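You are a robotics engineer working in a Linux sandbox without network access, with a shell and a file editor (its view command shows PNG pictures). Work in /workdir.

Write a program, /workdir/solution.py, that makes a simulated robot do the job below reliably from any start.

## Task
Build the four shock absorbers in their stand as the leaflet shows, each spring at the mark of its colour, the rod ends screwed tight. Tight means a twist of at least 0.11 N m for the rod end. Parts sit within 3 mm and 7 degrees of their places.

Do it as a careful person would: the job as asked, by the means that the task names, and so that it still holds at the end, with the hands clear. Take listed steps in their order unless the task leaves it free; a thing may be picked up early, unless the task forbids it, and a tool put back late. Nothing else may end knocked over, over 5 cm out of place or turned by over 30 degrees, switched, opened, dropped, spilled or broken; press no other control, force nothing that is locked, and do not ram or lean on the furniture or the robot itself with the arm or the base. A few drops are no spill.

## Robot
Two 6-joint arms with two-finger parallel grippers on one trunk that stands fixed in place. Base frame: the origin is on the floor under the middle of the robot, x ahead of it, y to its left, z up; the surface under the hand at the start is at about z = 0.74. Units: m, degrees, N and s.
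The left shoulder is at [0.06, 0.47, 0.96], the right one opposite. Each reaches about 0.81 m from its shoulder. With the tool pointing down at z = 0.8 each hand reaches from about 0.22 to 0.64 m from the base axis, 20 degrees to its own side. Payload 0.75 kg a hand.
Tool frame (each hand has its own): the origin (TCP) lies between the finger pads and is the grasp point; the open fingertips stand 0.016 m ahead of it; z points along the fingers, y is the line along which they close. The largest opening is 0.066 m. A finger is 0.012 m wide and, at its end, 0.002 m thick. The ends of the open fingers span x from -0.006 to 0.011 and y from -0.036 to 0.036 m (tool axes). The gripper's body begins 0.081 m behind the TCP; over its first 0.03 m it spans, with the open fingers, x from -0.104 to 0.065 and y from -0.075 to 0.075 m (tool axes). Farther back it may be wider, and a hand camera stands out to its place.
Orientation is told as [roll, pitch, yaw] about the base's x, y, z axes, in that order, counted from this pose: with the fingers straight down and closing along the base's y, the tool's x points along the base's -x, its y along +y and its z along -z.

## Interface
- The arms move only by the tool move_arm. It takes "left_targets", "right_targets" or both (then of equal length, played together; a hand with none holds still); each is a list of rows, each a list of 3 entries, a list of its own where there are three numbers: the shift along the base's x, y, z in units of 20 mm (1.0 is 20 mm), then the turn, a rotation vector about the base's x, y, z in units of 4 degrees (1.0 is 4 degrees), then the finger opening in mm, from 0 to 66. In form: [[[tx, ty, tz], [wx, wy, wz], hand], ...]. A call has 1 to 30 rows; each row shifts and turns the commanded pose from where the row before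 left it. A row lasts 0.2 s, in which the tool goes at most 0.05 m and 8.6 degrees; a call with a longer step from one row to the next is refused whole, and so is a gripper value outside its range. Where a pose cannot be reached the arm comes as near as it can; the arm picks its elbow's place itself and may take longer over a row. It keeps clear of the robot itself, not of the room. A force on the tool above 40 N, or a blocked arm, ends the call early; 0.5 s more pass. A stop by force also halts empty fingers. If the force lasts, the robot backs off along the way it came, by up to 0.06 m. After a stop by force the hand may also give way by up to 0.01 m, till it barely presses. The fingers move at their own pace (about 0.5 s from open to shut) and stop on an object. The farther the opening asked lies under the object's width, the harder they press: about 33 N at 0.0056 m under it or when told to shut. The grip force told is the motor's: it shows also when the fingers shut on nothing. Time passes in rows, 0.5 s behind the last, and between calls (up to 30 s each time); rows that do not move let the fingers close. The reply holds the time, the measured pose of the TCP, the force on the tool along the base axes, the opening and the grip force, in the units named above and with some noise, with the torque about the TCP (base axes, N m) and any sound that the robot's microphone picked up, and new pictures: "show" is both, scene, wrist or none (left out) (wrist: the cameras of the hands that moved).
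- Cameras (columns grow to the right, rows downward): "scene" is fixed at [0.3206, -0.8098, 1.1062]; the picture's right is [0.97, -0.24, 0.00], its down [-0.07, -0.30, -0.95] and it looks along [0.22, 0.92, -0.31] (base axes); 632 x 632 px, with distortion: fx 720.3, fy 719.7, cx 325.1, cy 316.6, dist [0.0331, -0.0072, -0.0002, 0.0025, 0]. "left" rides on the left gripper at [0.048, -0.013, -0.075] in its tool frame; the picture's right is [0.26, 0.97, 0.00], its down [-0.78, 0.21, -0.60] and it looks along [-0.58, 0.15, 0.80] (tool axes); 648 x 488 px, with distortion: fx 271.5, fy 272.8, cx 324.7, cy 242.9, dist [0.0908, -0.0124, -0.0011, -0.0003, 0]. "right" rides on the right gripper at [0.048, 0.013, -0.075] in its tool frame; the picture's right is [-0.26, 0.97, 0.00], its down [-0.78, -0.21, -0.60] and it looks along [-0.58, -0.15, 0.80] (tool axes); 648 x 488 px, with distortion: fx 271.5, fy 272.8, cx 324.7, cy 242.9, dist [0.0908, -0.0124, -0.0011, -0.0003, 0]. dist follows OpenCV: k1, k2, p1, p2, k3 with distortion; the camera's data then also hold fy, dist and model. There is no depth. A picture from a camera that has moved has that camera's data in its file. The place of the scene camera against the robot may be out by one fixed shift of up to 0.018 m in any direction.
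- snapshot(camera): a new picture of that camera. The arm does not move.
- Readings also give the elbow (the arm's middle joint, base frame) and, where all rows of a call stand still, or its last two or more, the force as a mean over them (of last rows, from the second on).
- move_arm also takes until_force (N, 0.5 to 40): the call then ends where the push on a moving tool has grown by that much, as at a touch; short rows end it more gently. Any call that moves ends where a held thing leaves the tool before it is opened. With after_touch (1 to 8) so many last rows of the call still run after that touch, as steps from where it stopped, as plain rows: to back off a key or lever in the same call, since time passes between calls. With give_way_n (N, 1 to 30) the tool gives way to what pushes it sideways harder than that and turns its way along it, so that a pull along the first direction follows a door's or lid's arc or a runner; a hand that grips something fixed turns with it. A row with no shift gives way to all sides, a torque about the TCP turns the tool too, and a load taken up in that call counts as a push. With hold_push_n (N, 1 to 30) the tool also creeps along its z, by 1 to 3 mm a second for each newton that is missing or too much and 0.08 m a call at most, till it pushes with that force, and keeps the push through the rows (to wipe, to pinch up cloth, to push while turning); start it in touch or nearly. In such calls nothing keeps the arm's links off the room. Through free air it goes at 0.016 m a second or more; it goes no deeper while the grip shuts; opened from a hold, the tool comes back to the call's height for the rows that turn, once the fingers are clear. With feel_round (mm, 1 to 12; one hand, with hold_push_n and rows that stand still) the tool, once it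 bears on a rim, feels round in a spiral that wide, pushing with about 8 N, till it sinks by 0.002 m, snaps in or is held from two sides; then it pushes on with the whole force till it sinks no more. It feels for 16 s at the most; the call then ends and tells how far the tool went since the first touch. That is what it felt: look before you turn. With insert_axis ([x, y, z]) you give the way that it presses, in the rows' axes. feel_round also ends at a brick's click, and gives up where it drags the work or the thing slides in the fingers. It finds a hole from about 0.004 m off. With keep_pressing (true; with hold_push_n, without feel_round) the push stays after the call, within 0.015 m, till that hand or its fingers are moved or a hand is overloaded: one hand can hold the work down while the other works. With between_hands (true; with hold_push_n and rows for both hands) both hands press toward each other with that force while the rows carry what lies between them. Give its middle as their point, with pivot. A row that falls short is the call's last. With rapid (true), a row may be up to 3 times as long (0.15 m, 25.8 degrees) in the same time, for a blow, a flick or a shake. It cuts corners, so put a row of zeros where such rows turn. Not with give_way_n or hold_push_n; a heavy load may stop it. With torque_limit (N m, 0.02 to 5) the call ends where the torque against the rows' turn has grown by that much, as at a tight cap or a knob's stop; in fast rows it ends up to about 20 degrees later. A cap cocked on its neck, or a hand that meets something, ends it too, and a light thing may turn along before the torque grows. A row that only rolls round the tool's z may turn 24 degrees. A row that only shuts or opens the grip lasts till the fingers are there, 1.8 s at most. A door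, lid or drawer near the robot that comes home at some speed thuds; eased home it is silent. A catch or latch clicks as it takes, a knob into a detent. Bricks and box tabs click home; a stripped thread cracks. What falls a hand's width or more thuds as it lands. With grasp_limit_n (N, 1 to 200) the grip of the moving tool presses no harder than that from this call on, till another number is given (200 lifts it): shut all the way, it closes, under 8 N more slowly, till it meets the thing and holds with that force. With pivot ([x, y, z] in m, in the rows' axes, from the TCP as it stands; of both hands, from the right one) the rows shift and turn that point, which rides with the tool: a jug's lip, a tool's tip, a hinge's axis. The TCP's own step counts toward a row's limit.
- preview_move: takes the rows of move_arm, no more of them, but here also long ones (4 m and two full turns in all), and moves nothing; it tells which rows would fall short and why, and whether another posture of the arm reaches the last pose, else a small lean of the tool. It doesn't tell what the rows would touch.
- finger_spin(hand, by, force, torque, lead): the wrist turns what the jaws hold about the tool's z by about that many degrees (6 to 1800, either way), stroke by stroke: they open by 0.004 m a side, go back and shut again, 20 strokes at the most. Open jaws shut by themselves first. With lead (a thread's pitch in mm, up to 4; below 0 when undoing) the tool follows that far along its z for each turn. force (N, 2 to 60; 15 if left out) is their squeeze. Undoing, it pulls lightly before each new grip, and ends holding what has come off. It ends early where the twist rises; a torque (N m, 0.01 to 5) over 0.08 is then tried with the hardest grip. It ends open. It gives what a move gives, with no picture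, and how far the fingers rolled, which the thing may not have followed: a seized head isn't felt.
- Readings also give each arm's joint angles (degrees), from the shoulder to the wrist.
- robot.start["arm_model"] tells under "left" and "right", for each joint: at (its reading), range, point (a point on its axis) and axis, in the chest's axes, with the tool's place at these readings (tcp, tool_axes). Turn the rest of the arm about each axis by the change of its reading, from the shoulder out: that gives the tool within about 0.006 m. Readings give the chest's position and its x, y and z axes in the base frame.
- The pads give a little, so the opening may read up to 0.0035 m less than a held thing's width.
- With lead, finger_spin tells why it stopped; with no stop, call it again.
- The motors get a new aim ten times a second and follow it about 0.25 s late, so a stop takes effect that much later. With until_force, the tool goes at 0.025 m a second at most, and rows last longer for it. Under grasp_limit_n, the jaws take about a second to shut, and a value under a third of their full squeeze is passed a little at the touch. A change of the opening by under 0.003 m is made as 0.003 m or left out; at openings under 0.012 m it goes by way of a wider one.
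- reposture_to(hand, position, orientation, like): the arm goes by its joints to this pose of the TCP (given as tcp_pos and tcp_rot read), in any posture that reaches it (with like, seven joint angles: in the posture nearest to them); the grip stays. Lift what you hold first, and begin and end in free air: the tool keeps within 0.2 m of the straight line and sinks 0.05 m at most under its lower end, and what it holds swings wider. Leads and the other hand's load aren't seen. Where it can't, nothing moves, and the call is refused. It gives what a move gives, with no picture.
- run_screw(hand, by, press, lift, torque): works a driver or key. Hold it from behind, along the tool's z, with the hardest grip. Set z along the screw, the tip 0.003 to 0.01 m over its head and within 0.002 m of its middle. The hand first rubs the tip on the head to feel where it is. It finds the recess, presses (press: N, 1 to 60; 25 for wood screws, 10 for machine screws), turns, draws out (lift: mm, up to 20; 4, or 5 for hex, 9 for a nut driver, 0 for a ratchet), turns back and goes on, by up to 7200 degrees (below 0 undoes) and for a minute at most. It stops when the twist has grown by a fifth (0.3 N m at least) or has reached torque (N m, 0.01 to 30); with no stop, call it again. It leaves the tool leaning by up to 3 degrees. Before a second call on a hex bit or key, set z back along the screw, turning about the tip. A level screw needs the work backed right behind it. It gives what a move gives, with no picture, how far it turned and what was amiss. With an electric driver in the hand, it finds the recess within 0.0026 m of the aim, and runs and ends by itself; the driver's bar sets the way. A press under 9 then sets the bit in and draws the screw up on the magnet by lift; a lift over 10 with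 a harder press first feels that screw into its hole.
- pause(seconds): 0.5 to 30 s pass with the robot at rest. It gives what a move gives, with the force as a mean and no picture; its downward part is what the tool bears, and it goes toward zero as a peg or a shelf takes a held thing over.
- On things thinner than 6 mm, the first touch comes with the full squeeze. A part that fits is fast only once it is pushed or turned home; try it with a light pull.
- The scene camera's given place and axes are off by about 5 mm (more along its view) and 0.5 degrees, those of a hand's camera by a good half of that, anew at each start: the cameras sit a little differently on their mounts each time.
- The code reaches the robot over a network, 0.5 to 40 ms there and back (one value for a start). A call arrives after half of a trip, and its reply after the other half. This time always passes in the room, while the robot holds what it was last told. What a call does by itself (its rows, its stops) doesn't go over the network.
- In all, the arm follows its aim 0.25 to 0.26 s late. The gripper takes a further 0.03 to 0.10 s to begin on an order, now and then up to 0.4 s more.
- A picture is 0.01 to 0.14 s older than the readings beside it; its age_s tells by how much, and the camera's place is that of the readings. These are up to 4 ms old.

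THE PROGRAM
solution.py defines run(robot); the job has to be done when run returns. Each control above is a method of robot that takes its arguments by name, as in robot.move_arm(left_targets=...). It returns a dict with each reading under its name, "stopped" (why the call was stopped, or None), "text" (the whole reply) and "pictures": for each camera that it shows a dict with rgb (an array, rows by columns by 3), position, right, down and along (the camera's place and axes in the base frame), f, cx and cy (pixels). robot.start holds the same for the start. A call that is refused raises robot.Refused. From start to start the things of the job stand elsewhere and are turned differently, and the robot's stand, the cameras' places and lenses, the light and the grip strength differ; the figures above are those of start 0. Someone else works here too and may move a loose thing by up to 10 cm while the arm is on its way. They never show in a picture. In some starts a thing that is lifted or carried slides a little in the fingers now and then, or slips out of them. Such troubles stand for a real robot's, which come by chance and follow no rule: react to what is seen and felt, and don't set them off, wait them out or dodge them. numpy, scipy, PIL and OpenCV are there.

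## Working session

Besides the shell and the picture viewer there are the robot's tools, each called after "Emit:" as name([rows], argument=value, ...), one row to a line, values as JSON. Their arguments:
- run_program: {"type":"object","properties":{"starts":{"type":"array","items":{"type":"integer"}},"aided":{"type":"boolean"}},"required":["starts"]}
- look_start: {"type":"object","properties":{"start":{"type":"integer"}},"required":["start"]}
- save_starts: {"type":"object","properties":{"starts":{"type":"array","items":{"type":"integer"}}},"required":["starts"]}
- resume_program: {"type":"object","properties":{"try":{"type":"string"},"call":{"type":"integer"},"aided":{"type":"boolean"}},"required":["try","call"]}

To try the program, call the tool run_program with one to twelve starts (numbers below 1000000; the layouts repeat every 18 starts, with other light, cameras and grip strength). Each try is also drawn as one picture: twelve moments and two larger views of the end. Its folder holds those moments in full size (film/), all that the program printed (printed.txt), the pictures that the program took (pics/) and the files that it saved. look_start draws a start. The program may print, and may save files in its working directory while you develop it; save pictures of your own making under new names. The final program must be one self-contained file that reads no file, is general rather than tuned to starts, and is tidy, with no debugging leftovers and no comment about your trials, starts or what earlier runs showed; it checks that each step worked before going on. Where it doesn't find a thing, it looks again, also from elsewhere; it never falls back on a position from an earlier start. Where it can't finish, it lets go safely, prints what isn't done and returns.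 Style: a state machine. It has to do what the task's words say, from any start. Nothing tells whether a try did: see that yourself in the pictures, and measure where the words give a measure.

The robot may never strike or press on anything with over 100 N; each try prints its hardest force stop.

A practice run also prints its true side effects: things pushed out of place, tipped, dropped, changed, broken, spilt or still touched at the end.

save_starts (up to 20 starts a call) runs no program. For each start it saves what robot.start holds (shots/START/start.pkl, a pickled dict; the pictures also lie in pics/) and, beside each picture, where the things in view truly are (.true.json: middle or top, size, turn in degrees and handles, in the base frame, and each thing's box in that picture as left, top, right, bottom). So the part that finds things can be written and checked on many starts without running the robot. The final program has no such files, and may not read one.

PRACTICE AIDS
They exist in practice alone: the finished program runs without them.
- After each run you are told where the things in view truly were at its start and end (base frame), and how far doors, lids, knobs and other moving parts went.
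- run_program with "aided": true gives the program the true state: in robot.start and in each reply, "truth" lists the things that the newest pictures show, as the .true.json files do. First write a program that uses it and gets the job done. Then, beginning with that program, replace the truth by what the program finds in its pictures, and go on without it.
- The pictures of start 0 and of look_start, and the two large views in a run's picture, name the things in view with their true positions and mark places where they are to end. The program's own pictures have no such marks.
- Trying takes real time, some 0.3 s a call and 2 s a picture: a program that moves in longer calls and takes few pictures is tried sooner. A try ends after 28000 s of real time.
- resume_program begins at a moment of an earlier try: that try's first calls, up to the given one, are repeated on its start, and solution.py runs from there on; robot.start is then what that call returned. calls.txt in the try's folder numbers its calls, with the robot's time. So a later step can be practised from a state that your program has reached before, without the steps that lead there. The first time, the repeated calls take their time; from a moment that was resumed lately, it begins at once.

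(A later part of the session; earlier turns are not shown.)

```bash
cd /workdir; cat src/65*.py src/70*.py
```

```text
# ---------------------------------------------------------------- moves of parts

HOVER = 35.0
ENTRY_ROOM = 9.0
PICK_RISES = (0, 15, HOVER)
PICK_GAPS = ((16.0, 0.0), (8.0, 2.5))
RELEASE_GAP = 9.0
REGRASP = 4.0
SPOTS = box_corners(np.arange(-160, 121, 10), np.arange(-270, 271, 10), [0])
BETWEEN_ARMS = (-90, 0, 0)
OUT_OF_THE_WAY = ((-70, 230, 0), (-30, -210, 0))


def free_spots(balls, near, count):
    """Places on the board, well apart and near a point, with room to set a part down."""
    spots = SPOTS[length(SPOTS - near) < 125]
    room = (length(spots[:, None, :2] - balls[:, :2]) - balls[:, 3]).min(1)
    chosen = []
    for index in np.argsort(0.15 * length(spots - near) - np.minimum(room, 55)):
        if room[index] > 26 and all(length(spots[index] - spot) > 45 for spot in chosen):
            chosen.append(spots[index])
    return chosen[:count]


def poor_sight(arm, tools, kind):
    """Cost of the camera's line of sight: a damper is best measured from the side, the others from above."""
    sight = carry(tools, [PAD_POINT]) - carry(tools, [arm.mount[:3, 3]])
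    slope = angle_between(sight[..., 0, :], -UP)
    return np.maximum(75 - slope, 0) / 5 if kind is DAMPER else np.minimum(slope / 45, 1.5) ** 2


class Stop:
    """Poses in which a part may be left, and what it costs to go on from each; rest is None in the stand."""

    def __init__(self, poses, rises, rest=None, onward=0.0):
        self.poses, self.rises, self.rest, self.onward = poses, rises, rest, np.full(len(poses), onward)

    def rate(self, arm, kind, holds, balls):
        """Cost of reaching each pose with each hold."""
        tools = self.poses[:, None] @ holds
        cost = rate_poses(arm, tools, self.rises, kind.width + RELEASE_GAP, balls)
        return cost if self.rest else cost + poor_sight(arm, tools, kind)


def slot_stop(kind, slot):
    turns = np.array([0.0, 180]) if kind is DAMPER else TURNS
    top = BLOCK_TOP if kind is DAMPER else SHOCK_TOP
    return Stop(shift(0, slot, kind.seat) @ rz(turns), np.linspace(0, top + ENTRY_ROOM - kind.seat, 4))


def bench_stops(rests, spots, onward):
    return [Stop(shift(*spot) @ rz(TURNS[::2]) @ rest.pose, PICK_RISES, rest, onward) for rest in rests for spot in spots]


def with_regrasps(arms, kind, last, rests, balls, penalty):
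    """The stop in the stand, and stops on the board valued by the best way on from them."""
    stops = bench_stops(rests, free_spots(balls, BETWEEN_ARMS, 4), np.inf)
    holds = np.concatenate([rest.holds for rest in rests])
    owners = [rest for rest in rests for _ in rest.holds]
    tables = [[stop.rate(arm, kind, holds, balls) for stop in [last] + stops] for arm in arms]
    for _ in rests:
        onwards = [np.min([(cost + stop.onward[:, None]).min(0) for cost, stop in zip(table, [last] + stops)], 0)
                   for table in tables]
        for index, stop in enumerate(stops, 1):
            own = [owner is stop.rest for owner in owners]
            best = np.min([(table[index] + onward)[:, own].min(1) for table, onward in zip(tables, onwards)], 0)
            best = np.full(len(best), best.min()) if stop.rest.round else np.maximum.reduce(
                [best, np.minimum(np.roll(best, 1), best + 2), np.minimum(np.roll(best, -1), best + 2)])
            stop.onward = best + penalty + (0 if stop.rest.standing else 2)
    return [last] + [stop for stop in stops if np.isfinite(stop.onward).any()]


class Move:
    """An arm takes a part by a grasp and leaves it in a goal pose at one of the stops.

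    The hold is the tool's pose in the part's frame.
    """

    def __init__(self, cost, arm=None, part=None, stops=(), grasp=None, hold=None, opening=None, stop=None, goal=None):
        self.cost, self.arm, self.part, self.stops = cost, arm, part, stops
        self.grasp, self.hold, self.opening, self.stop, self.goal = grasp, hold, opening, stop, goal


def departure(keep, tools):
    """Cost of giving up a planned tool pose for these."""
    return 0 if keep is None else np.minimum(length(gap(keep, tools)[..., 3:]) / 5, 3)


def best_stops(arm, kind, holds, stops, balls, keep=None):
    """For each hold the least cost of leaving the part somewhere, with the stop and the pose."""
    costs = np.concatenate([stop.rate(arm, kind, holds, balls) + stop.onward[:, None]
                            + departure(keep, stop.poses[:, None] @ holds) for stop in stops])
    choices = [(stop, pose) for stop in stops for pose in stop.poses]
    return costs.min(0), [choices[index] for index in costs.argmin(0)]


def pick_costs(arm, part, grasps, balls):
    return np.array([rate_poses(arm, grasps, PICK_RISES, part.kind.width + room, balls) + extra
                     for room, extra in PICK_GAPS]) + 8 * abs(grasps[..., 2, 1])


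def best_move(arms, part, stops, balls, keep=None):
    """The cheapest move of a resting part to one of the stops; a grasp like the one to keep is favoured."""
    best = Move(np.inf)
    for arm, side in itertools.product(arms, part.sides):
        grasps = side.grasps(TURNS)
        costs = pick_costs(arm, part, grasps, balls) + departure(keep, grasps)
        usable = np.nonzero(np.isfinite(costs).any((0, 1)))[0]
        if not len(usable) or not stops:
            continue
        holds = inverse(side.pose) @ grasps[0, usable]
        onward, choices = best_stops(arm, part.kind, holds, stops, balls)
        costs = costs[..., usable] + onward
        room, turn, lean = np.unravel_index(np.argmin(costs), costs.shape)
        if costs.min() < best.cost:
            best = Move(costs.min(), arm, part, stops, grasps[turn, usable[lean]], holds[lean],
                        part.kind.width + PICK_GAPS[room][0], *choices[lean])
    return best


def ease_of_taking(arms, part, balls):
    return min(pick_costs(arm, part, side.grasps(TURNS[::2]), balls).min() for arm in arms for side in part.sides)


def next_move(arms, parts, slot, obstacles, penalty):
    """The best move that brings one of the parts into the slot, or on its way there."""
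    kind = parts[0].kind
    last = slot_stop(kind, slot)
    penalty += 20 * (kind is DAMPER)
    for rests in ([], kind.rests[:1], kind.rests)[:len(kind.rests) + 1]:
        stops = with_regrasps(arms, kind, last, rests, obstacles(), penalty) if rests else [last]
        move = min((best_move(arms, part, stops, obstacles(part)) for part in parts), key=lambda move: move.cost)
        if move.cost < penalty + (14 if rests else 2):
            break
    return move


def move_aside(arms, part, obstacles, keep_free=NO_BALLS):
    """The best move that leaves a part out of the way and within easy reach, upright if it can be."""
    balls = np.vstack([obstacles(part), keep_free])
    spots = [spot for near in OUT_OF_THE_WAY for spot in free_spots(balls, near, 3)]
    stops = bench_stops(part.kind.rests[:1], spots, 0.0) + bench_stops([part.rest], spots, REGRASP)
    return best_move(arms, part, stops, obstacles(part))

# ---------------------------------------------------------------- finding parts

BOARD_GRID = box_corners(np.arange(-170, 131, 15), np.arange(-285, 286, 15), [0])
TABLE_GRID = np.stack(np.meshgrid(np.arange(*TABLE_X, 2.0), np.arange(*TABLE_Y, 2.0), [5.0]), -1)[:, :, 0]
SCENERY = [STAND_PLATE, STAND_BLOCK, TOY, LEAFLET]
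HALO = 4
SURE = 0.8


def ramp(values, low, high):
    return np.clip((values - low) / (high - low), 0, 1)


def standing_out(layer, size):
    """By how much the patches narrower than so many pixels exceed their surroundings."""
    return np.minimum(cv2.morphologyEx(layer, cv2.MORPH_TOPHAT, np.ones((int(size) | 1,) * 2, np.uint8)), layer + 0.13)


def board_colours(view):
    return sample(view.rgb, view.project(BOARD_GRID[view.shows(BOARD_GRID, SCENERY)]))


class Painting:
    """How strongly each pixel of a view shows each paint, and which pixels look at the open bench."""

    def __init__(self, view, wood, scenery):
        self.view = view
        height, width = view.rgb.shape[:2]
        pixels = np.stack(np.meshgrid(np.arange(1.5, width, 4), np.arange(1.5, height, 4)), -1)
        ground = view.on_level(pixels, TABLE_TOP)
        clear = (ground[:, 0] > TABLE_X[0]) & (ground[:, 0] < TABLE_X[1] + 40) & (abs(ground[:, 1]) < TABLE_Y[1])
        for solid in view.screens + list(scenery):
            clear[clear] = ~solid.hides(view.eye, ground[clear], 1.5)
        self.clear = np.float32(cv2.resize(np.float32(clear.reshape(pixels.shape[:2])), (width, height)) > 0.8)
        levels = cv2.GaussianBlur(view.rgb, (0, 0), 0.7) / np.float32(wood) + np.float32([0.1, 0.12, 0.18])
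        red, green, blue = np.moveaxis(np.log(levels), -1, 0) * self.clear
        scale = view.focal[0] / max(view.eye[2], 70)
        self.paints = {"blue": ramp(blue - red, 0.6, 0.95),
                       "red": ramp(standing_out(red - green, 40 * scale), 0.25, 0.65),
                       "yellow": ramp(standing_out(green - blue, 40 * scale), 0.2, 0.55),
                       "dark": ramp(standing_out(-red, 22 * scale), 0.4, 0.95) * ramp(blue - red, -0.15, 0.1)}
        self.paints["dark"] *= 1 - cv2.dilate(ramp(blue - red, 0.8, 1.1), np.ones((3, 3), np.uint8))

    def seeds(self):
        """Places on the bench where a paint gathers, with a rank that favours near and upright sight."""
        near = length(TABLE_GRID[:, 0, 1:2] - self.view.eye[1]) < 330
        grid = TABLE_GRID[near]
        pixels = self.view.project(grid)
        inside = np.float32(((pixels > 0) & (pixels < self.clear.shape[::-1])).all(-1))
        for paint, layer in self.paints.items():
            blur = 5 if paint in SPRING.paints else 3
            flat = cv2.GaussianBlur(sample(layer, pixels) * inside, (0, 0), blur)
            for place in grid[(flat == cv2.dilate(flat, np.ones((4 * blur + 1,) * 2))) & (flat > 0.5 / blur)]:
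                slope = angle_between(self.view.eye - place, UP)
                if slope < 60:
                    yield length(self.view.eye - place) * (1 + slope / 60), paint, place

    def match(self, part, poses, slide):
        """Slide a part's silhouettes over the picture; gives each one's likeness, share in sight and middle."""
        shape, eye = part.kind.shape, self.view.eye
        middle = carry(poses[0], shape.middle)
        distance, ahead = length(middle - eye), unit(middle - eye)
        right = unit(np.cross(ahead, self.view.pose[:3, 1]))
        axes = np.array([right, np.cross(ahead, right), ahead])
        half = int(shape.reach * 1.1) + HALO + 2
        ticks = np.arange(-half - slide, half + slide + 1.0)
        pixels = self.view.project(middle + axes[0] * ticks[:, None] + axes[1] * ticks[:, None, None])
        clear, paint = (cv2.remap(layer, np.float32(pixels), None, cv2.INTER_LINEAR)
                        for layer in (self.clear, self.paints[part.paint]))
        paint = shape.soften(paint)
        brush = cv2.getStructuringElement(cv2.MORPH_ELLIPSE, (2 * HALO + 1,) * 2)
        results = []
        for pose in poses:
            turn, origin = axes @ pose[:3, :3], axes @ (pose[:3, 3] - eye)

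            def cells(points):
                local = points @ turn.T + origin
                return local[:, :2] / local[:, 2:] * distance + half

            drawn = np.zeros((2 * half + 1,) * 2, np.float32)
            shape.draw(drawn, cells, -origin @ turn)
            drawn = shape.soften(drawn)
            common, own, other = (cv2.matchTemplate(image, pattern, cv2.TM_CCORR) for image, pattern in (
                (paint * clear, drawn), (clear, drawn ** 2), (paint ** 2 * clear, cv2.dilate(np.float32(drawn > 0.2), brush))))
            whole = (drawn ** 2).sum() + 1e-3
            gain = np.clip(common / (own + 1e-3), shape.faintest, 1)
            likeness = 2 * gain * common / (gain ** 2 * (own + 0.15 * (whole - own)) + other)
            row, column = np.unravel_index(np.argmax(likeness), likeness.shape)
            results.append((likeness[row, column], own[row, column] / whole,
                            middle + axes[0] * (column - slide) + axes[1] * (row - slide)))
        return [np.array(column) for column in zip(*results)]

    def guess(self, part, headings, place, slide):
        """The heading and the pose at which a resting part fits best near a line of sight, and its likeness."""
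        likeness, share, middles = self.match(part, [resting_pose(part, heading, self.view.eye, place)
                                                     for heading in headings], slide)
        best = np.argmax(likeness * (share > 0.5))
        return likeness[best] * (share[best] > 0.5), part.at(resting_pose(part, headings[best], self.view.eye, middles[best]))


def resting_pose(part, heading, eye, through):
    """Pose of a part at rest whose middle lies on the line of sight through a point."""
    def placed(pose):
        middle = carry(pose, part.kind.shape.middle)
        place = eye + (through - eye) * (middle[2] - eye[2]) / min(through[2] - eye[2], -1)
        return shift(*(place - middle)) @ pose, place

    pose, place = placed(rz(heading) @ part.rest.pose)
    if ground_at(place) < 0:
        return placed(raised(pose, TABLE_TOP))[0]
    return placed(raised(ry(90), RACK_HEIGHT))[0] if part.at(pose).racked else pose


def agreement(part, paintings):
    """The heading that the nearest views agree on, its likeness there, and those views, the clearest first."""
    middle, headings = part.middle, part.rest.headings
    around = middle + ring_points(0.5 * part.kind.shape.reach, 0, 8)
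    ranks = [length(middle - other.view.eye) / (other.view.shows(around).mean() + 1e-6) ** 2 for other in paintings]
    nearest = [paintings[index] for index in np.argsort(ranks)[:3] if ranks[index] < 600]
    if not nearest:
        return 0.0, 0, []
    poses = [resting_pose(part, heading, middle + 100 * UP, middle) for heading in headings]
    likeness, share, _ = (np.array(column) for column in zip(*(other.match(part, poses, 5) for other in nearest)))
    weight = share ** 3 * likeness ** 2 + 1e-6
    mean = (weight * likeness).sum(0) / (weight.sum(0) + 0.02)
    best = np.argmax(mean)
    return mean[best], headings[best], [nearest[index] for index in np.argsort(-weight[:, best]) if share[index, best] > 0.6]


def fit_part(view, part, doubt, roll, starts, radii, others=()):
    """The best of the edge fits that begin at the given changes of a part's pose.

    The doubt is that of a nudge; roll is the doubt about the part's own axis.
    """
    centre, colour = shift(*part.kind.shape.middle), EDGE_COLOURS[part.paint]
    along = np.outer(part.pose[:3, 2], part.pose[:3, 2])
    spread = np.diag(np.square(doubt, dtype=float))
    roll = 0.02 if part.kind in (COLLAR, CUP) else roll
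    spread[3:, 3:] = (np.eye(3) - along) @ spread[3:, 3:] @ (np.eye(3) - along) + along * roll ** 2

    def visible(pose):
        pose = pose @ inverse(centre)
        outline = part.kind.shape.outline(carry(inverse(pose), view.eye), colour).at(pose)
        behind = view.eye + (outline.points - view.eye) * 1.6
        return outline[view.shows(behind) & view.shows(outline.points, others)]

    fits = [fit_outline(view, visible, Fit(part.pose @ centre @ start, spread), radii, swell=0.5) for start in starts]
    fit = max(fits, key=Fit.merit)
    fit.pose = fit.pose @ inverse(centre)
    return fit


def fit_resting(view, part):
    """Sharpen the pose of a part that lies on the bench."""
    kind = part.kind
    radii = np.maximum(np.array([3, 2, 1.5, 1, 0.8]) * 270 / length(part.middle - view.eye), 2)
    if part.racked:
        square = part.at(ry(90))
        square = square.at(shift(*(part.middle - square.middle)) @ square.pose)
        return fit_part(view, square, [3, 3, 0.7, 0.2, 0.2, 0.3], 0.2, [np.eye(4)], radii)
    near_edge = ground_at(part.middle, 16) != ground_at(part.middle, -5)
    lean = 10 if near_edge else 1.0 if part.rest.standing else 2
    roll = 30 if kind in (SPRING, DAMPER) else 12 if part.rest.standing else lean
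    starts = [np.eye(4)]
    if kind is SPRING:
        starts = rz(np.arange(0, 360, 60))
    elif kind is DAMPER:
        upright = inverse(part.pose)[:3, 2]
        starts = [twist(np.r_[0, 0, 0, turn * upright]) @ rz(spun) for turn in (0, -6, 6) for spun in range(0, 180, 45)]
    return fit_part(view, part, [4, 4, 3 if near_edge else 0.5, lean, lean, 10], roll, starts, radii)


def track(painting, part):
    """Look for a resting part where it was last seen; None if it is not there."""
    view, middle = painting.view, part.middle
    likeness, share, middles = painting.match(part, [part.pose], 8)
    way = middles[0] - view.eye
    step = view.eye + way * (middle[2] - view.eye[2]) / min(way[2], -1) - middle
    fit = max((fit_resting(view, part.at(shift(*move) @ part.pose)) for move in (step, np.zeros(3))), key=Fit.merit)
    found = part.at(fit.pose) if likeness[0] > 0.7 and share[0] > 0.3 and fit.share > 0.42 else None
    if fit.share < 0.62 and part.kind is not DAMPER:
        sureness, other = identify(painting, part.paint, middle, [painting], [part.kind])
        if sureness > SURE and (found is None or fit_resting(view, other).merit() > 1.5 * fit.merit()):
            return other
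    return found


FIRM_DOUBT, SLID_DOUBT = (1.2, 0.25, 1.2, 0.7, 1.2, 0.7), (2.5, 0.3, 2.5, 1, 8, 1)
SLIPS = [twist((x, 0, z, 0, turn, 0)) for turn in (0, 15, -15, 32, -32)
         for x, z in ((0, 0), (5, 0), (-5, 0), (0, 6), (0, -6))]


def clamped(pose, contact):
    """A part's pose in the tool frame once the jaws have centred it and set its axis along their pads."""
    axis = pose[:3, 2]
    turn = np.degrees(np.cross(axis, unit(axis * [1, 0, 1])))
    held = nudged(pose @ shift(0, 0, contact), np.r_[0, 0, 0, turn])
    held[1, 3] = 0
    return held @ shift(0, 0, -contact)


def fit_held(view, mount, part):
    """Measure a part's pose in the tool frame, and whether it has slid or swung between the pads."""
    own = copy.copy(view)
    own.move_to(mount)
    starts = rz(np.arange(0, 360, 60)) if part.kind is SPRING else [np.eye(4)]

    def attempt(pose, doubt, starts):
        roll = 30 if part.kind is SPRING else 0.5 if part.kind is DAMPER else 3
        return fit_part(own, part.at(pose), doubt, roll, starts, (9, 6, 4, 2.5, 2))

    firm, slid = (attempt(part.pose, doubt, starts) for doubt in (FIRM_DOUBT, SLID_DOUBT))
    if max(firm.share, slid.share) < 0.6:
        pivot = shift(*PAD_POINT)
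        far = max((attempt(pivot @ slip @ inverse(pivot) @ part.pose, SLID_DOUBT, starts[::3]) for slip in SLIPS),
                  key=Fit.merit)
        if far.merit() > 1.3 * slid.merit():
            slid = attempt(far.pose, SLID_DOUBT, starts)
    return (slid, True) if slid.merit() > 1.25 * firm.merit() and slid.share > 0.5 else (firm, False)


def overlap(balls, others):
    """How deep two sets of balls reach into each other."""
    return (balls[:, None, 3] + others[:, 3] - length(balls[:, None, :3] - others[:, :3])).max(initial=-np.inf)


def covers(part, eye, place):
    way = unit(place - eye)
    return (length(np.cross(part.balls[:, :3] - eye, way)) < part.balls[:, 3] + 5).any()


def identify(painting, paint, place, paintings, kinds=KINDS):
    """The part that best explains a patch of paint in all the views, and how sure that is."""
    guesses = [painting.guess(Part(kind, paint, None, rest), rest.headings, place, 22 if kind is SPRING else 12)
               for kind in kinds if paint in kind.paints for rest in kind.rests]
    least = max(0.6, max(likeness for likeness, _ in guesses) - 0.15)
    rated = [(*agreement(part, paintings), part) for likeness, part in guesses if likeness > least]
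    least = max([0.7] + [entry[0] - 0.08 for entry in rated])
    best = (0.0, None)
    for likeness, heading, clearest, part in rated:
        if likeness < least or not clearest:
            continue
        parts = [other.guess(part, [heading], part.middle, 5)[1] for other in clearest[:2]]
        if part.kind is SPRING:
            sureness, part = likeness, parts[0]
        else:
            fits = [fit_resting(other.view, part) for other, part in zip(clearest, parts)]
            sureness = (likeness + min(sum(fit.found for fit in fits) / (0.85 * sum(fit.sought for fit in fits) + 5), 1.1)) / 2
            part = part.at(max(fits, key=Fit.merit).pose)
        sureness -= 0.02 * part.kind.rests.index(part.rest)
        if sureness > best[0]:
            best = (sureness, part)
            part.sureness = sureness
    return best


def find_parts(paintings, known=()):
    """All parts beyond the known ones that the views show, the surest first."""
    found = []
    seeds = sorted(((*seed, painting) for painting in paintings for seed in painting.seeds()), key=lambda seed: seed[0])
    for _, paint, place, painting in seeds:
        parts = list(known) + [part for _, part in found]
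        if any(covers(part, painting.view.eye, place) for part in parts
               if paint == part.paint or (paint == "dark" and part.kind in (DAMPER, CUP))):
            continue
        if paint == "dark" and RACK.hides(painting.view.eye, place[None], 4)[0]:
            continue
        sureness, part = identify(painting, paint, place, paintings)
        if sureness > SURE - 0.1:
            rivals = [entry for entry in found if overlap(part.balls, entry[1].balls) > 7]
            if all(sureness > entry[0] for entry in rivals) and all(overlap(part.balls, other.balls) < 7 for other in known):
                found = [entry for entry in found if entry not in rivals] + [(sureness, part)]
    return [part for _, part in sorted(found, key=lambda entry: -entry[0])]
```

```bash
cd /workdir; cat dev/harness.py dev/common.py dev/main.py dev/logs.py mk.sh build.sh dev/ed.py; ls runs | tail -20
```

```text
# ================= development harness (not part of the final program)
import pickle, sys, types, zlib, os, time, traceback
np.set_printoptions(precision=2, suppress=True, linewidth=200)
def _register():
    m = types.ModuleType('sol'); sys.modules['sol'] = m
    for k, v in list(globals().items()):
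        if isinstance(v, (type, types.FunctionType)) and getattr(v, '__module__', '') in (globals().get('__name__', 'builtins'), 'sol', 'builtins') and k[0] != '_':
            try: v.__module__ = 'sol'
            except TypeError: continue
            setattr(m, k, v)
def _slim(rep):
    o = {k: v for k, v in rep.items() if k != 'pictures'}
    o['pictures'] = {h: dict({k: v for k, v in p.items() if k != 'rgb'}, crc=zlib.crc32(np.ascontiguousarray(p['rgb']).tobytes())) for h, p in (rep.get('pictures') or {}).items()}
    return o
class Spy:
    def __init__(s, robot):
        s._r = robot; s.start = robot.start; s.Refused = robot.Refused; s.n = 0; s.last = robot.start; s.f = open('log.pkl', 'wb'); s.truth = robot.start.get('truth')
        s.note('call', name='start', args={}, rep=_slim(robot.start))
    def note(s, kind, **d):
        pickle.dump(dict(d, kind=kind, n=s.n), s.f); s.f.flush()
    def __getattr__(s, name):
        if name.startswith('__'): raise AttributeError(name)
        def f(**k):
            rep = getattr(s._r, name)(**k); s.n += 1
            if 'clock' in rep: s.last = rep
            if rep.get('truth') is not None: s.truth = rep['truth']
            s.note('call', name=name, args=k, rep=_slim(rep)); return rep
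        return f
class _P(pickle.Pickler):
    def persistent_id(s, o):
        if isinstance(o, Spy): return 'robot'
        if isinstance(o, dict) and 'pictures' in o and 'stopped' in o: return 'reply'
        if isinstance(o, View): return 'view'
        if isinstance(o, Kind): return 'kind:' + o.name
        if isinstance(o, State): return 'state:' + o.name
        if isinstance(o, Rest): return [ 'rest:%d:%d' % (i, k.rests.index(o)) for i, k in enumerate(KINDS) if o in k.rests][0]
def checkpoint(spy, state, tag=''):
    os.makedirs('ck', exist_ok=True)
    with open('ck/%04d.pkl' % spy.n, 'wb') as f: _P(f).dump(state)
def restore(spy, path):
    class U(pickle.Unpickler):
        def persistent_load(s, i):
            if i.startswith('kind:'): return [k for k in globals().values() if isinstance(k, Kind) and k.name == i[5:]][0]
            if i.startswith('state:'): return State[i[6:]]
            if i.startswith('rest:'): return KINDS[int(i.split(':')[1])].rests[int(i.split(':')[2])]
            return {'robot': spy, 'reply': spy.start if spy else None, 'view': None}[i]
    if spy: spy.n = int(os.path.basename(path)[:4])
    return U(open(path, 'rb')).load()
_view = Arm.view
def _logged_view(arm, picture=None):
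    v = _view(arm, picture); pic = picture or arm.reply['pictures'][arm.name]
    arm.robot.note('view', tag=TAG[0], hand=arm.name, pose=v.pose, tool=arm.tool, joints=arm.joints, mount=arm.mount, opening=arm.opening, crc=zlib.crc32(np.ascontiguousarray(pic['rgb']).tobytes()), truth=arm.reply.get('truth'))
    return v
Arm.view = _logged_view
TAG = ['']
NAMES = {'shock damper': DAMPER, 'preload collar': COLLAR, 'coil spring': SPRING, 'spring cup': CUP, 'rod end': ROD_END}
def stand_of(truth):
    d = min([t['centre'] for t in truth if 'damper' in t['name']], key=lambda c: c[1]); return np.array([d[0] * 1000 - 2.6, d[1] * 1000 - 135, 749])
def true_part(S, t):
    k = NAMES[t['name']]; c = np.array(t['centre']) * 1000 - S
    T = shift(*c) @ rz(t['yaw'] + 90) @ (ry(t['tilt']) if t['tilt'] > 30 else np.eye(4)) @ shift(0, 0, -k.height / 2)
    if t['tilt'] < 30: T[2, 3] = t['foot_top_z'][0] * 1000 - S[2]
    return Part(k, k.paints[0], T)
def plain(p): return (p.kind.name, p.paint, p.pose, p.kind.rests.index(p.rest) if p.rest in p.kind.rests else None)
RESUME = ''
STOP_AT = None
B_ = [None]; TR = [None]; T0 = [0]
MOST_SETBACKS, MINUTES, ONLY = 3, 28, [(0,), (1,), (2,), (3,)]
class TimeUp(BaseException): pass
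def tr(*a):
    if time.time() - T0[0] > 60 * MINUTES or (B_[0] and B_[0].robot.last['clock'] - T0[1] > 33 * MINUTES): T0[:] = [1e12, 1e12]; raise TimeUp()
    TR[0].write(' '.join(str(x) for x in a) + '\n'); TR[0].flush()
def wrap(owner, name, after):
    get = (lambda: owner[name]) if isinstance(owner, dict) else (lambda: getattr(owner, name)); f = get()
    def g(*a, **k):
        r = f(*a, **k)
        try: after(r, *a, **k)
        except Exception: tr('logerr', traceback.format_exc()[-200:])
        return r
    if isinstance(owner, dict): owner[name] = g
    else: setattr(owner, name, g)
def tilt_of(T): return angle_between(T[:3, 2], -UP)
def true_near(kind, point):
    spy = B_[0].robot; S = getattr(B_[0], 'S', None)
    if S is None or not spy.truth: return ''
    L = [(np.array(t['centre']) * 1000 - S, t) for t in spy.truth if NAMES.get(t['name']) is kind]
    if not L: return ''
    c, t = min(L, key=lambda a: length(a[0] - point))
    return 'true %s t%s y%s' % ((c - point).round(1), t['tilt'], t['yaw']) if length(c - point) < 25 else ''
def centre(p): return carry(p.pose, (0, 0, p.kind.height / 2))
def _track(r, painting, part):
    B_[0].robot.note('track', part=plain(part), seen=r and plain(r))
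    tr('  track', None if r is None else '%s a%.0f rest%d' % ((centre(r) - centre(part)).round(1), angle_between(r.pose[:3, 2], part.pose[:3, 2]), r.kind.rests.index(r.rest)), true_near(part.kind, centre(r or part)))
def _held(r, view, mount, part):
    r, slid = r
    a = B_[0].arm; B_[0].robot.note('held', part=plain(part), fit=r.pose); w = part.at(a.tool @ r.pose); d = centre(part.at(r.pose)) - centre(part)
    tr('  held w%.1f share %.2f/%d d%s pitch %.1f' % (a.opening, r.share, r.sought, d.round(1), gap(part.pose, r.pose)[4] if part.kind is not SPRING else np.degrees(np.cross(part.pose[:3, 2], r.pose[:3, 2])[1])), 'tilt %.1f' % w.tilt, 'SLID' * slid, true_near(part.kind, centre(w)))
_ss = sight_stand
def sight_stand(arm, view, *a):
    p = view.pose.copy(); T = arm.tool; ok = _ss(arm, view, *a)
    if TAG[0] not in ('SURVEY',): tr('  sight', ok and (carry(view.pose @ inverse(arm.mount), PAD_POINT) - carry(T, PAD_POINT)).round(1))
    if ok: arm.robot.note('sighted', pose=view.pose, tool=arm.tool)
    return ok
SINKS = []
def _sink(r, arm, depth, *a, **k): SINKS.append('%.1f/%.1f' % (r, depth))
def _press(r, B, level):
    f = carry(B.arm.tool, B.held.pose[:3, 3]); tr('  press', ' '.join(s.split('/')[0] if s.endswith('/5.0') else s.replace('/2.5', "'") for s in SINKS), 'foot', (f - [0, B.slot * (B.move.stop.rest is None), 0]).round(1)); SINKS.clear()
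def _land(r, arm, goal, point=(0, 0, 0), *a, **k):
    SINKS.clear(); e = carry(arm.tool, point) - carry(goal, point)
    if not r or length(e) > 1.5: tr('  land', r, e.round(1))
def _descend(r, arm, goal, rise, point=PAD_POINT): tr('  descend', ' '.join(SINKS), (carry(arm.tool, point) - carry(goal, point)).round(1)); SINKS.clear()
def _setback(r, B, reason): tr('  SETBACK', reason); NOTES.append('%s:%s' % (TAG[0], reason[:50]))
LAGS = []
def _turn(r, s, d): LAGS.append('%.1f' % s.lag)
def _stroke(r, s):
    a = s.arm; s.turned < 200 and tr('  posture', a.name, a.joints.round(), 'tilt %.0f' % tilt_of(a.tool)); e = carry(a.tool, EYE_IN_TOOL) - carry(a.model.tool(s.posture), EYE_IN_TOOL)
    tr('  stroke %d' % s.turned, ' '.join(LAGS), 'w%.1f f%.0f' % (a.opening, a.reply[a.name + '_gripper_force']), e.round(1), r, true_near(ROD_END, np.array([0, B_[0].slot, 119])), true_near(DAMPER, np.array([0, B_[0].slot, 62]))); LAGS.clear()
def _pinch(r, s, o):
    if not r: tr('  pinch failed', s.arm.opening)
def _found(r, P, known=()): tr('  found in %d views:' % len(P), ' '.join('%s%s%.2f' % (p.kind.name[:2], p.middle.round().astype(int)[:2], p.sureness) for p in r))
NOTES = []
def run(robot):
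    _register(); T0[:] = [time.time(), robot.start['clock']]; spy = Spy(robot); TR[0] = open('trace.txt', 'w'); G = globals()
    wrap(G, 'track', _track); wrap(G, 'fit_held', _held); wrap(G, 'find_parts', _found); wrap(Arm, 'sink', _sink); wrap(Arm, 'land', _land); wrap(Arm, 'descend', _descend)
    wrap(Builder, 'press_down', _press); wrap(Builder, 'setback', _setback); wrap(Screwing, 'turn', _turn); wrap(Screwing, 'stroke', _stroke); wrap(Screwing, 'pinch', _pinch)
    if RESUME: B, state = restore(spy, RESUME)
    else:
        B, state = Builder(spy), State.CALIBRATE
        B.S = stand_of(spy.start['truth']) if spy.start.get('truth') else None
    B_[0] = B; spy.note('stand', S=B.S); cpu = time.process_time()
    try:
        while state is not State.DONE:
            TAG[0] = state.name; checkpoint(spy, (B, state)); line = '%s n%d t%.0f' % (state.name, spy.n, spy.last['clock'])
            if state is State.APPROACH:
                m = B.move; T = m.goal @ m.hold
                line = '\n' + line + ' %s %s slot %d cost %.1f at %s t%.0f pick %.0f%s put %.0f%s%s' % (m.arm.name, m.part.kind.name, B.slot, m.cost, m.part.middle.round(), m.part.tilt, tilt_of(m.grasp), 'ua'[int(m.grasp[2, 0] > 0)], tilt_of(T), 'ua'[int(T[2, 0] > 0)], ' -> %s' % m.goal[:3, 3].round() if m.stop.rest else '')
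            if state is State.CHECK: p = B.stacks[B.slot][-1]; line += ' ' + true_near(p.kind, centre(p)); spy.note('check', slot=B.slot, part=plain(p))
            tr(line)
            if STOP_AT and eval(STOP_AT): break
            if len(NOTES) >= MOST_SETBACKS: break
            if ONLY and state is State.CHOOSE and not B.abandoned:
                pick = ONLY[int(os.getcwd().split('start')[-1]) % len(ONLY)] if 'start' in os.getcwd() else ONLY[int(spy.start['left_tcp_pos'][0] * 1e4) % len(ONLY)]
                B.abandoned = {s: 'dev' for i, s in enumerate(SLOTS) if i not in pick}; B.tidied = [p.middle for p in B.loose]; tr(os.getcwd())
            state = B.step(state)
    except TimeUp: print('time up')
    except Exception: print(traceback.format_exc()[-450:]); tr(traceback.format_exc())
    print('t%.0f cpu%.0f' % (spy.last['clock'], time.process_time() - cpu), [len(s) for s in B.stacks.values()], 'tight', len(B.tight), '; '.join(NOTES)[:400])
import glob, pickle, zlib, json, os, sys
import numpy as np
from PIL import Image
exec(open('/workdir/dev/core_loader.py').read())
def records(run):
    f = open(run + '/log.pkl', 'rb'); o = []
    while True:
        try: o.append(pickle.load(f))
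        except Exception: return o
_idx = {}
def picture(run, crc):
    if run not in _idx:
        c = run + '/crc.json'
        if not os.path.exists(c):
            json.dump({zlib.crc32(np.array(Image.open(p).convert('RGB')).tobytes()): p for p in glob.glob(run + '/pics/*.png')}, open(c, 'w'))
        _idx[run] = json.load(open(c))
    p = _idx[run][str(crc)]; d = json.load(open(p[:-3] + 'json')); d['rgb'] = np.array(Image.open(p).convert('RGB')); return d
def view_of(run, r):
    return View(picture(run, r['crc']), r['pose'], [s.at(r['pose'] @ inverse(r['mount'])) for s in finger_solids(r['opening'])])
def views(run, word=''):
    return [r for r in records(run) if r['kind'] == 'view' and word in r['tag']]
def sheet(ims, cols, name='/tmp/a.png'):
    h = max(i.shape[0] for i in ims); w = max(i.shape[1] for i in ims); ims = [np.pad(i, ((0, h - i.shape[0]), (0, w - i.shape[1]), (0, 0))) for i in ims]
    ims += [ims[0] * 0] * (-len(ims) % cols)
    Image.fromarray(np.vstack([np.hstack(ims[i:i + cols]) for i in range(0, len(ims), cols)]).astype('u1')).save(name)
def bright(rgb, g=0.7): return (255 * (np.clip(rgb, 0, 255) / 255.) ** g).astype('u1')
def label(im, t):
    im = np.ascontiguousarray(im); cv2.putText(im, t, (3, 14), 0, .5, (0, 255, 0), 1); return im
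def crop(v, P, half, size=400, pts=None, g=0.7):
    """upright perspective crop around a world point, half width in mm"""
    P = np.array(P, float); f = unit(P - v.eye); a = unit(np.cross(f, UP)); b = np.cross(f, a); t = np.linspace(-half, half, size)
    uv = v.project(P + a * t[None, :, None] + b * t[:, None, None]).astype('f4')
    im = bright(cv2.remap(v.rgb, uv[..., 0], uv[..., 1], cv2.INTER_CUBIC), g)
    for Q, col in pts or []:
        if not len(Q): continue
        d = np.atleast_2d(Q) - v.eye; d = d / (d @ f)[:, None] * length(P - v.eye)
        for x, y in zip(d @ a, d @ b): cv2.circle(im, (int(round((x + half) / 2 / half * (size - 1) * 16)), int(round((y + half) / 2 / half * (size - 1) * 16))), 14, col, -1, cv2.LINE_AA, 4)
    return im
def flat(v, T, half, z0, z1, res=0.1, g=0.7, grid=5):
    """picture laid on the plane through a part's axis that faces the camera"""
    e = carry(inverse(T), v.eye); a = unit(np.array([-e[1], e[0], 0])); u = np.arange(-half, half, res); w = np.arange(z1, z0, -res)
    uv = v.project(carry(T, (a * u[None, :, None] + UP * w[:, None, None]).reshape(-1, 3))).reshape(len(w), len(u), 2).astype('f4')
    im = bright(cv2.remap(v.rgb, uv[..., 0], uv[..., 1], cv2.INTER_CUBIC), g)
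    for k in range(int(np.ceil(z0 / grid)) * grid, int(z1), grid):
        y = int(round((z1 - k) / res)); im[y - 1:y, ::4] = (0, 255, 0); cv2.putText(im, str(k), (0, y - 2), 0, .4, (0, 255, 0))
    for k in range(-int(half // grid) * grid, int(half), grid): im[::4, int(round((k + half) / res))] = (0, 255, 0)
    return im
def replay(run, n0, n1):
    """joint commands (integrated from the rows) and readings between two calls, from the checkpoint at n0"""
    import types
    G = globals()
    if 'restore' not in G:
        src = open('/workdir/dev/common.py').read() + open('/workdir/dev/harness.py').read() + open('/workdir/dev/common.py').read(); exec(src[src.index('def restore'):].split('_view = Arm.view')[0], G)
    for k, v in G.items():
        if isinstance(v, type): setattr(sys.modules['sol'], k, v)
    B, state = restore(None, run + '/ck/%04d.pkl' % n0); out = []; cmd = {a.name: links(a.sign, a.command)[3] for a in B.arms}
    for r in records(run):
        if r['kind'] == 'call' and n0 < r['n'] <= n1 and r['name'] == 'move_arm':
            a = [a for a in B.arms if a.name + '_targets' in r['args']][0]; rows = r['args'][a.name + '_targets']
            for t, w, g in rows: cmd[a.name] = nudged(cmd[a.name], np.r_[np.array(t) * 20, np.array(w) * 4])
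            a.read(r['rep']); out.append(dict(n=r['n'], arm=a, q=a.joints.copy(), cmd=joints_for(a.sign, cmd[a.name]), rows=len(rows), grip=g, rep=r['rep'], tool=a.tool))
    return B, out
#!/bin/bash
# mk.sh [resume checkpoint] [stop expression]
cd /workdir; sed "s#^RESUME = ''#RESUME = '$1'#; s#^STOP_AT = None#STOP_AT = \"$2\"#" dev/main.py > /tmp/main.py; ./build.sh dev/common.py /tmp/main.py
#!/bin/bash
cd /workdir; cat src/[0-9]*.py > /tmp/core.py
if [ "$1" = final ]; then cp /tmp/core.py solution.py; else cat /tmp/core.py dev/harness.py "$@" > solution.py; fi
python -c "import ast;ast.parse(open('solution.py').read())"
import glob
def sub(old, new, count=1):
    hits = [p for p in sorted(glob.glob('/workdir/src/*.py')) + ['/workdir/dev/main.py'] if old in open(p).read()]
    assert len(hits) == 1, (len(hits), old)
    s = open(hits[0]).read(); assert count == 0 or s.count(old) == count, (s.count(old), old)
    open(hits[0], 'w').write(s.replace(old, new))
def between(start, end, new):
    hits = [p for p in sorted(glob.glob('/workdir/src/*.py')) + ['/workdir/dev/main.py'] if start in open(p).read()]
    assert len(hits) == 1, (len(hits), start)
    s = open(hits[0]).read(); i = s.index(start); j = s.index(end, i) if end else len(s)
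    open(hits[0], 'w').write(s[:i] + new + s[j:])
034_start121
034_start122
034_start123
034_start124
034_start125
035_start0
035_start2
035_start3
036_start0
036_start1
036_start13
036_start14
036_start16
036_start2
036_start3
036_start4
036_start5
036_start6
036_start7
036_start9
```

```bash
cd /workdir; sed -n '/^CHOOSE/,$p' runs/036_start2/trace.txt | cut -c1-190
```

```text
CHOOSE n45 t151
/workdir/runs/036_start2

APPROACH n45 t151 left damper slot 24 cost 2.2 at [-39. 183.  17.] t90 pick 33a put 57u
  sight False
  track [ 1.2 -0.7  0.6] a0 rest0 true [-1.1  0.6 -0.3] t90 y-90.0
PICK n47 t171
  descend 19.0/20.6 1.6/1.6 [-1.5  0.6  0.5]
  sight False
  held w16.7 share 0.59/195 d[-0.4  0.2  0.6] pitch 1.2 tilt 91.4  true [-1.  -0.1  1. ] t90 y-90.0
CARRY n56 t185
  sight [ 0.4  0.4 -0.3]
  held w16.7 share 0.78/194 d[-0.5 -0.1  0.7] pitch -0.2 tilt 1.6  true [-0.5 -0.2  0.8] t1 y-89.0
FIT n57 t191
  press 5.7 1.3' 0.6' 0.4' foot [ 1.8 -0.9 17.7]
  sight [ 0.1 -0.1 -0.2]
  held w16.6 share 0.77/194 d[-0.4 -0.   0.6] pitch -0.1 tilt 0.9  true [-0.4  0.2  1.2] t1 y-90.0
  press 3.8 3.3' 0.3' -0.3' foot [ 2.4 -1.  17.8]
  sight [ 0.1 -0.1 -0.1]
  held w16.7 share 0.79/195 d[-0.5 -0.1  0.9] pitch 1.2 tilt 1.3  true [-1.3  0.3  0.7] t1 y-91.0
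  press 3.9 0.2' 4.2' 2.2' 2.3' 2.3' 0.8' foot [0.5 0.2 8.9]
CHECK n86 t231 true [0.6 0.  0. ] t0 y-90.0
  sight [-0.1 -0.1  0. ]
CHOOSE n86 t231

APPROACH n86 t231 left collar slot 24 cost 2.3 at [-110.  105.    5.] t0 pick 33a put 33a
  sight False
  track [-0.  -1.   0.6] a1 rest0 true [ 0.6  0.6 -1.2] t0 y14.0
PICK n88 t242
  descend 11.2/11.4 [ 0.3 -0.1  0.4]
  sight False
  held w24.3 share 0.94/84 d[ 0.7 -0.3 -1.2] pitch 0.6 tilt 1.4  true [ 0.7  0.2 -1.3] t0 y15.0
CARRY n94 t253
  sight [-0.3  0.1  0. ]
  held w24.3 share 0.96/82 d[ 0.7 -0.2 -1.1] pitch -0.3 tilt 1.0  true [ 0.5 -0.6 -0.9] t1 y-23.0
FIT n95 t256
  press 5.0 5.8 3.7 5.5 6.3 4.6 2.5' 2.5' 2.7' 1.9' 1.4' 0.0' 0.2' foot [ 1.2  0.4 32.8]
CHECK n114 t284 true [ 1.6  0.  -0.5] t0 y-24.0
  sight [ 0. -0.  0.]
CHOOSE n114 t284

APPROACH n114 t284 right spring slot 24 cost 0.8 at [  84. -114.   29.] t0 pick 47a put 47a
  sight [-1.  -0.4 -0.9]
  track [ 1.4  1.1 -0. ] a0 rest0 true [ 0.8 -0.3  0. ] t0 y124.0
PICK n116 t294
  descend 25.0/25.0 [0.  0.4 0.1]
  sight [-0.2  0.2 -0.3]
  held w22.6 share 0.95/103 d[ 0.5  0.  -1. ] pitch -0.1 tilt 1.8  true [ 1.8  0.5 -1.4] t2 y124.0
CARRY n123 t307
  sight [-0.1 -0.1  0. ]
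  held w22.6 share 0.92/97 d[ 1.1  0.1 -1.7] pitch -0.0 tilt 0.6  true [ 0.8 -0.1 -1.6] t0 y131.0
FIT n124 t310
  press 5.5 5.0 4.4 5.3 4.8 3.2' 2.7' 0.7' 0.1' 0.2' foot [ 0.2  2.2 42.4]
CHECK n141 t337 true [1.6 1.  0. ] t0 y129.0
  sight [ 0.2 -0.1  0. ]
CHOOSE n141 t337

APPROACH n141 t337 right cup slot 24 cost 2.6 at [ 126. -324.   -2.] t0 pick 40a put 40a
  sight False
  track [-1.4  0.2  0.4] a0 rest0 true [ 1.3 -0.7 -0.5] t0 y-42.0
PICK n142 t345
  descend 11.8/12.5 [-0.3  0.7  0.5]
  sight False
  held w22.7 share 0.93/61 d[-0.1  0.2  0.3] pitch 0.7 tilt 1.1  true [ 1.5 -0.3  0.2] t1 y-43.0
CARRY n149 t357
  sight [-0.1 -0.1 -0. ]
  held w22.6 share 0.83/60 d[-0.6  0.1  1. ] pitch 0.1 tilt 0.4  true [ 1.1 -0.1  0.4] t0 y-125.0
FIT n151 t367
  press 4.2 5.6 5.0 2.4' 2.6' 2.5' 2.8' 1.6' foot [ 0.5 -0.3 92.6]
CHECK n165 t385 true [ 1.6 -0.   0. ] t0 y-125.0
  sight [-0.2  0.2  0.1]
CHOOSE n165 t385

APPROACH n165 t385 right rod end slot 24 cost 1.0 at [ -96. -183.   12.] t1 pick 26a put 25a
  sight False
  track [ 0.7  0.6 -0.1] a0 rest0 
PICK n167 t396
  descend 14.5/13.6 [-0.1 -0.4 -0.9]
  sight False
  held w6.0 share 0.00/0 d[0. 0. 0.] pitch -0.0 tilt 0.5  
CARRY n176 t412
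  sight [ 0.  -0.3 -0.1]
  held w6.0 share 0.71/14 d[1.1 0.3 3. ] pitch 16.7 tilt 17.1 SLID 
  sight False
  held w6.0 share 0.62/13 d[-0.2 -0.1 -0.3] pitch -0.7 tilt 0.7  
SET_DOWN n180 t432
  press 2.5' 2.8' 2.3' 2.7' foot [-159.6  -70.7   -2.2]
CHOOSE n189 t444

APPROACH n189 t444 right rod end slot 24 cost 0.5 at [-160.  -71.   12.] t0 pick 26a put 26a
  sight False
  track [ 2.7 -3.3 -0. ] a1 rest0 
PICK n190 t447
  descend 15.5/14.3 [-0.2 -0.7 -1.2]
  sight False
  held w6.0 share 0.00/0 d[0. 0. 0.] pitch -0.0 tilt 0.1  
CARRY n196 t457
  sight [ 0.   0.1 -0. ]
  held w6.0 share 1.00/6 d[-1.3  0.1  6.3] pitch 11.7 tilt 12.2 SLID 
  sight [-0.1 -0.   0.1]
  held w6.0 share 0.67/6 d[-0.2  0.   0.1] pitch 0.1 tilt 0.1  
FIT n199 t469
  land False [-0.1  0.8  0.9]
  press 2.1' 3.1' 2.6' 2.5' 1.6' foot [  0.7   1.3 108. ]
CHECK n213 t489 
  sight [ 0.1  0.  -0. ]
CHOOSE n213 t489
SCREW n213 t489
  sight [-0.   0.4 -0.1]
  sight [-0.   0.  -0.2]
  descend 11.5/10.8 [0.  0.2 1.8]
  posture left [ 51.  51.  41.  -3.  86. -90.] tilt 1
  stroke 168 -0.0 w6.3 f11 [-0.2 -1.7  1.4] False true [-0.4 -1.   3. ] t1 y42.0 true [0.6 0.  1. ] t1 y-94.0
  stroke 348 -0.2 w6.3 f11 [-0.4 -0.4  0.4] False true [0.6 2.  3. ] t1 y-139.0 true [0.6 1.  1. ] t1 y-94.0
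  stroke 528 -0.3 w6.3 f11 [-0.5 -0.9  2.4] False true [0.6 1.  3. ] t1 y41.0 true [0.6 0.  1. ] t1 y-94.0
  stroke 708 0.3 w6.3 f10 [-0.3 -2.   4.5] False true [0.6 0.  2. ] t0 y-139.0 true [0.6 0.  0. ] t0 y-94.0
  stroke 888 -0.1 w6.3 f12 [-0.7 -1.4  0.8] False true [-0.4  0.   2. ] t0 y41.0 true [0.6 0.  1. ] t0 y-94.0
  stroke 1068 0.1 w6.3 f11 [-1.3 -0.9  0.3] False true [-0.4  1.   2. ] t1 y-139.0 true [0.6 0.  1. ] t1 y-94.0
  stroke 1248 -0.1 w6.3 f11 [ 0.1 -2.1 -1.1] False true [0.6 0.  1. ] t0 y41.0 true [0.6 0.  1. ] t0 y-94.0
  stroke 1428 -0.2 w6.3 f11 [-0.9 -0.7 -4.7] False true [-0.4  1.   1. ] t0 y-139.0 true [0.6 1.  1. ] t1 y-94.0
  stroke 1608 0.2 w6.3 f11 [-0.8 -2.6 -1.5] False true [0.6 0.  1. ] t0 y41.0 true [0.6 0.  1. ] t0 y-94.0
  stroke 1796 0.2 0.1 0.2 0.2 0.3 0.1 0.3 0.2 0.2 -0.0 0.2 0.4 0.2 0.0 w6.0 f20 [-0.8 -0.6 -2.4] False true [0.6 1.  0. ] t1 y-147.0 true [0.6 1.  1. ] t1 y-94.0
  stroke 1981 0.4 0.2 0.2 0.5 0.3 0.1 0.1 0.4 0.3 0.1 0.1 0.4 0.3 0.0 -0.0 0.3 w6.0 f20 [-0.9 -0.2 -3.1] False true [0.6 1.  0. ] t1 y28.0 true [0.6 1.  1. ] t1 y-94.0
  stroke 2156 0.2 0.3 0.1 0.2 0.4 0.3 0.3 0.4 0.1 0.2 0.2 0.2 0.1 0.6 0.3 0.4 0.6 0.4 0.3 w6.0 f19 [-0.  -0.2 -3.8] False true [0.6 1.  0. ] t1 y-146.0 true [0.6 1.  1. ] t1 y-95.0
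  stroke 2187 0.9 0.8 0.8 1.0 1.2 w6.0 f21 [ 0.9  0.9 -6. ] True true [-0.4  2.   1. ] t0 y-175.0 true [-1.4  2.   1. ] t0 y-97.0
  sight [ 0.3 -0.3  0.1]
CHOOSE n336 t663
FINISH n336 t663
```

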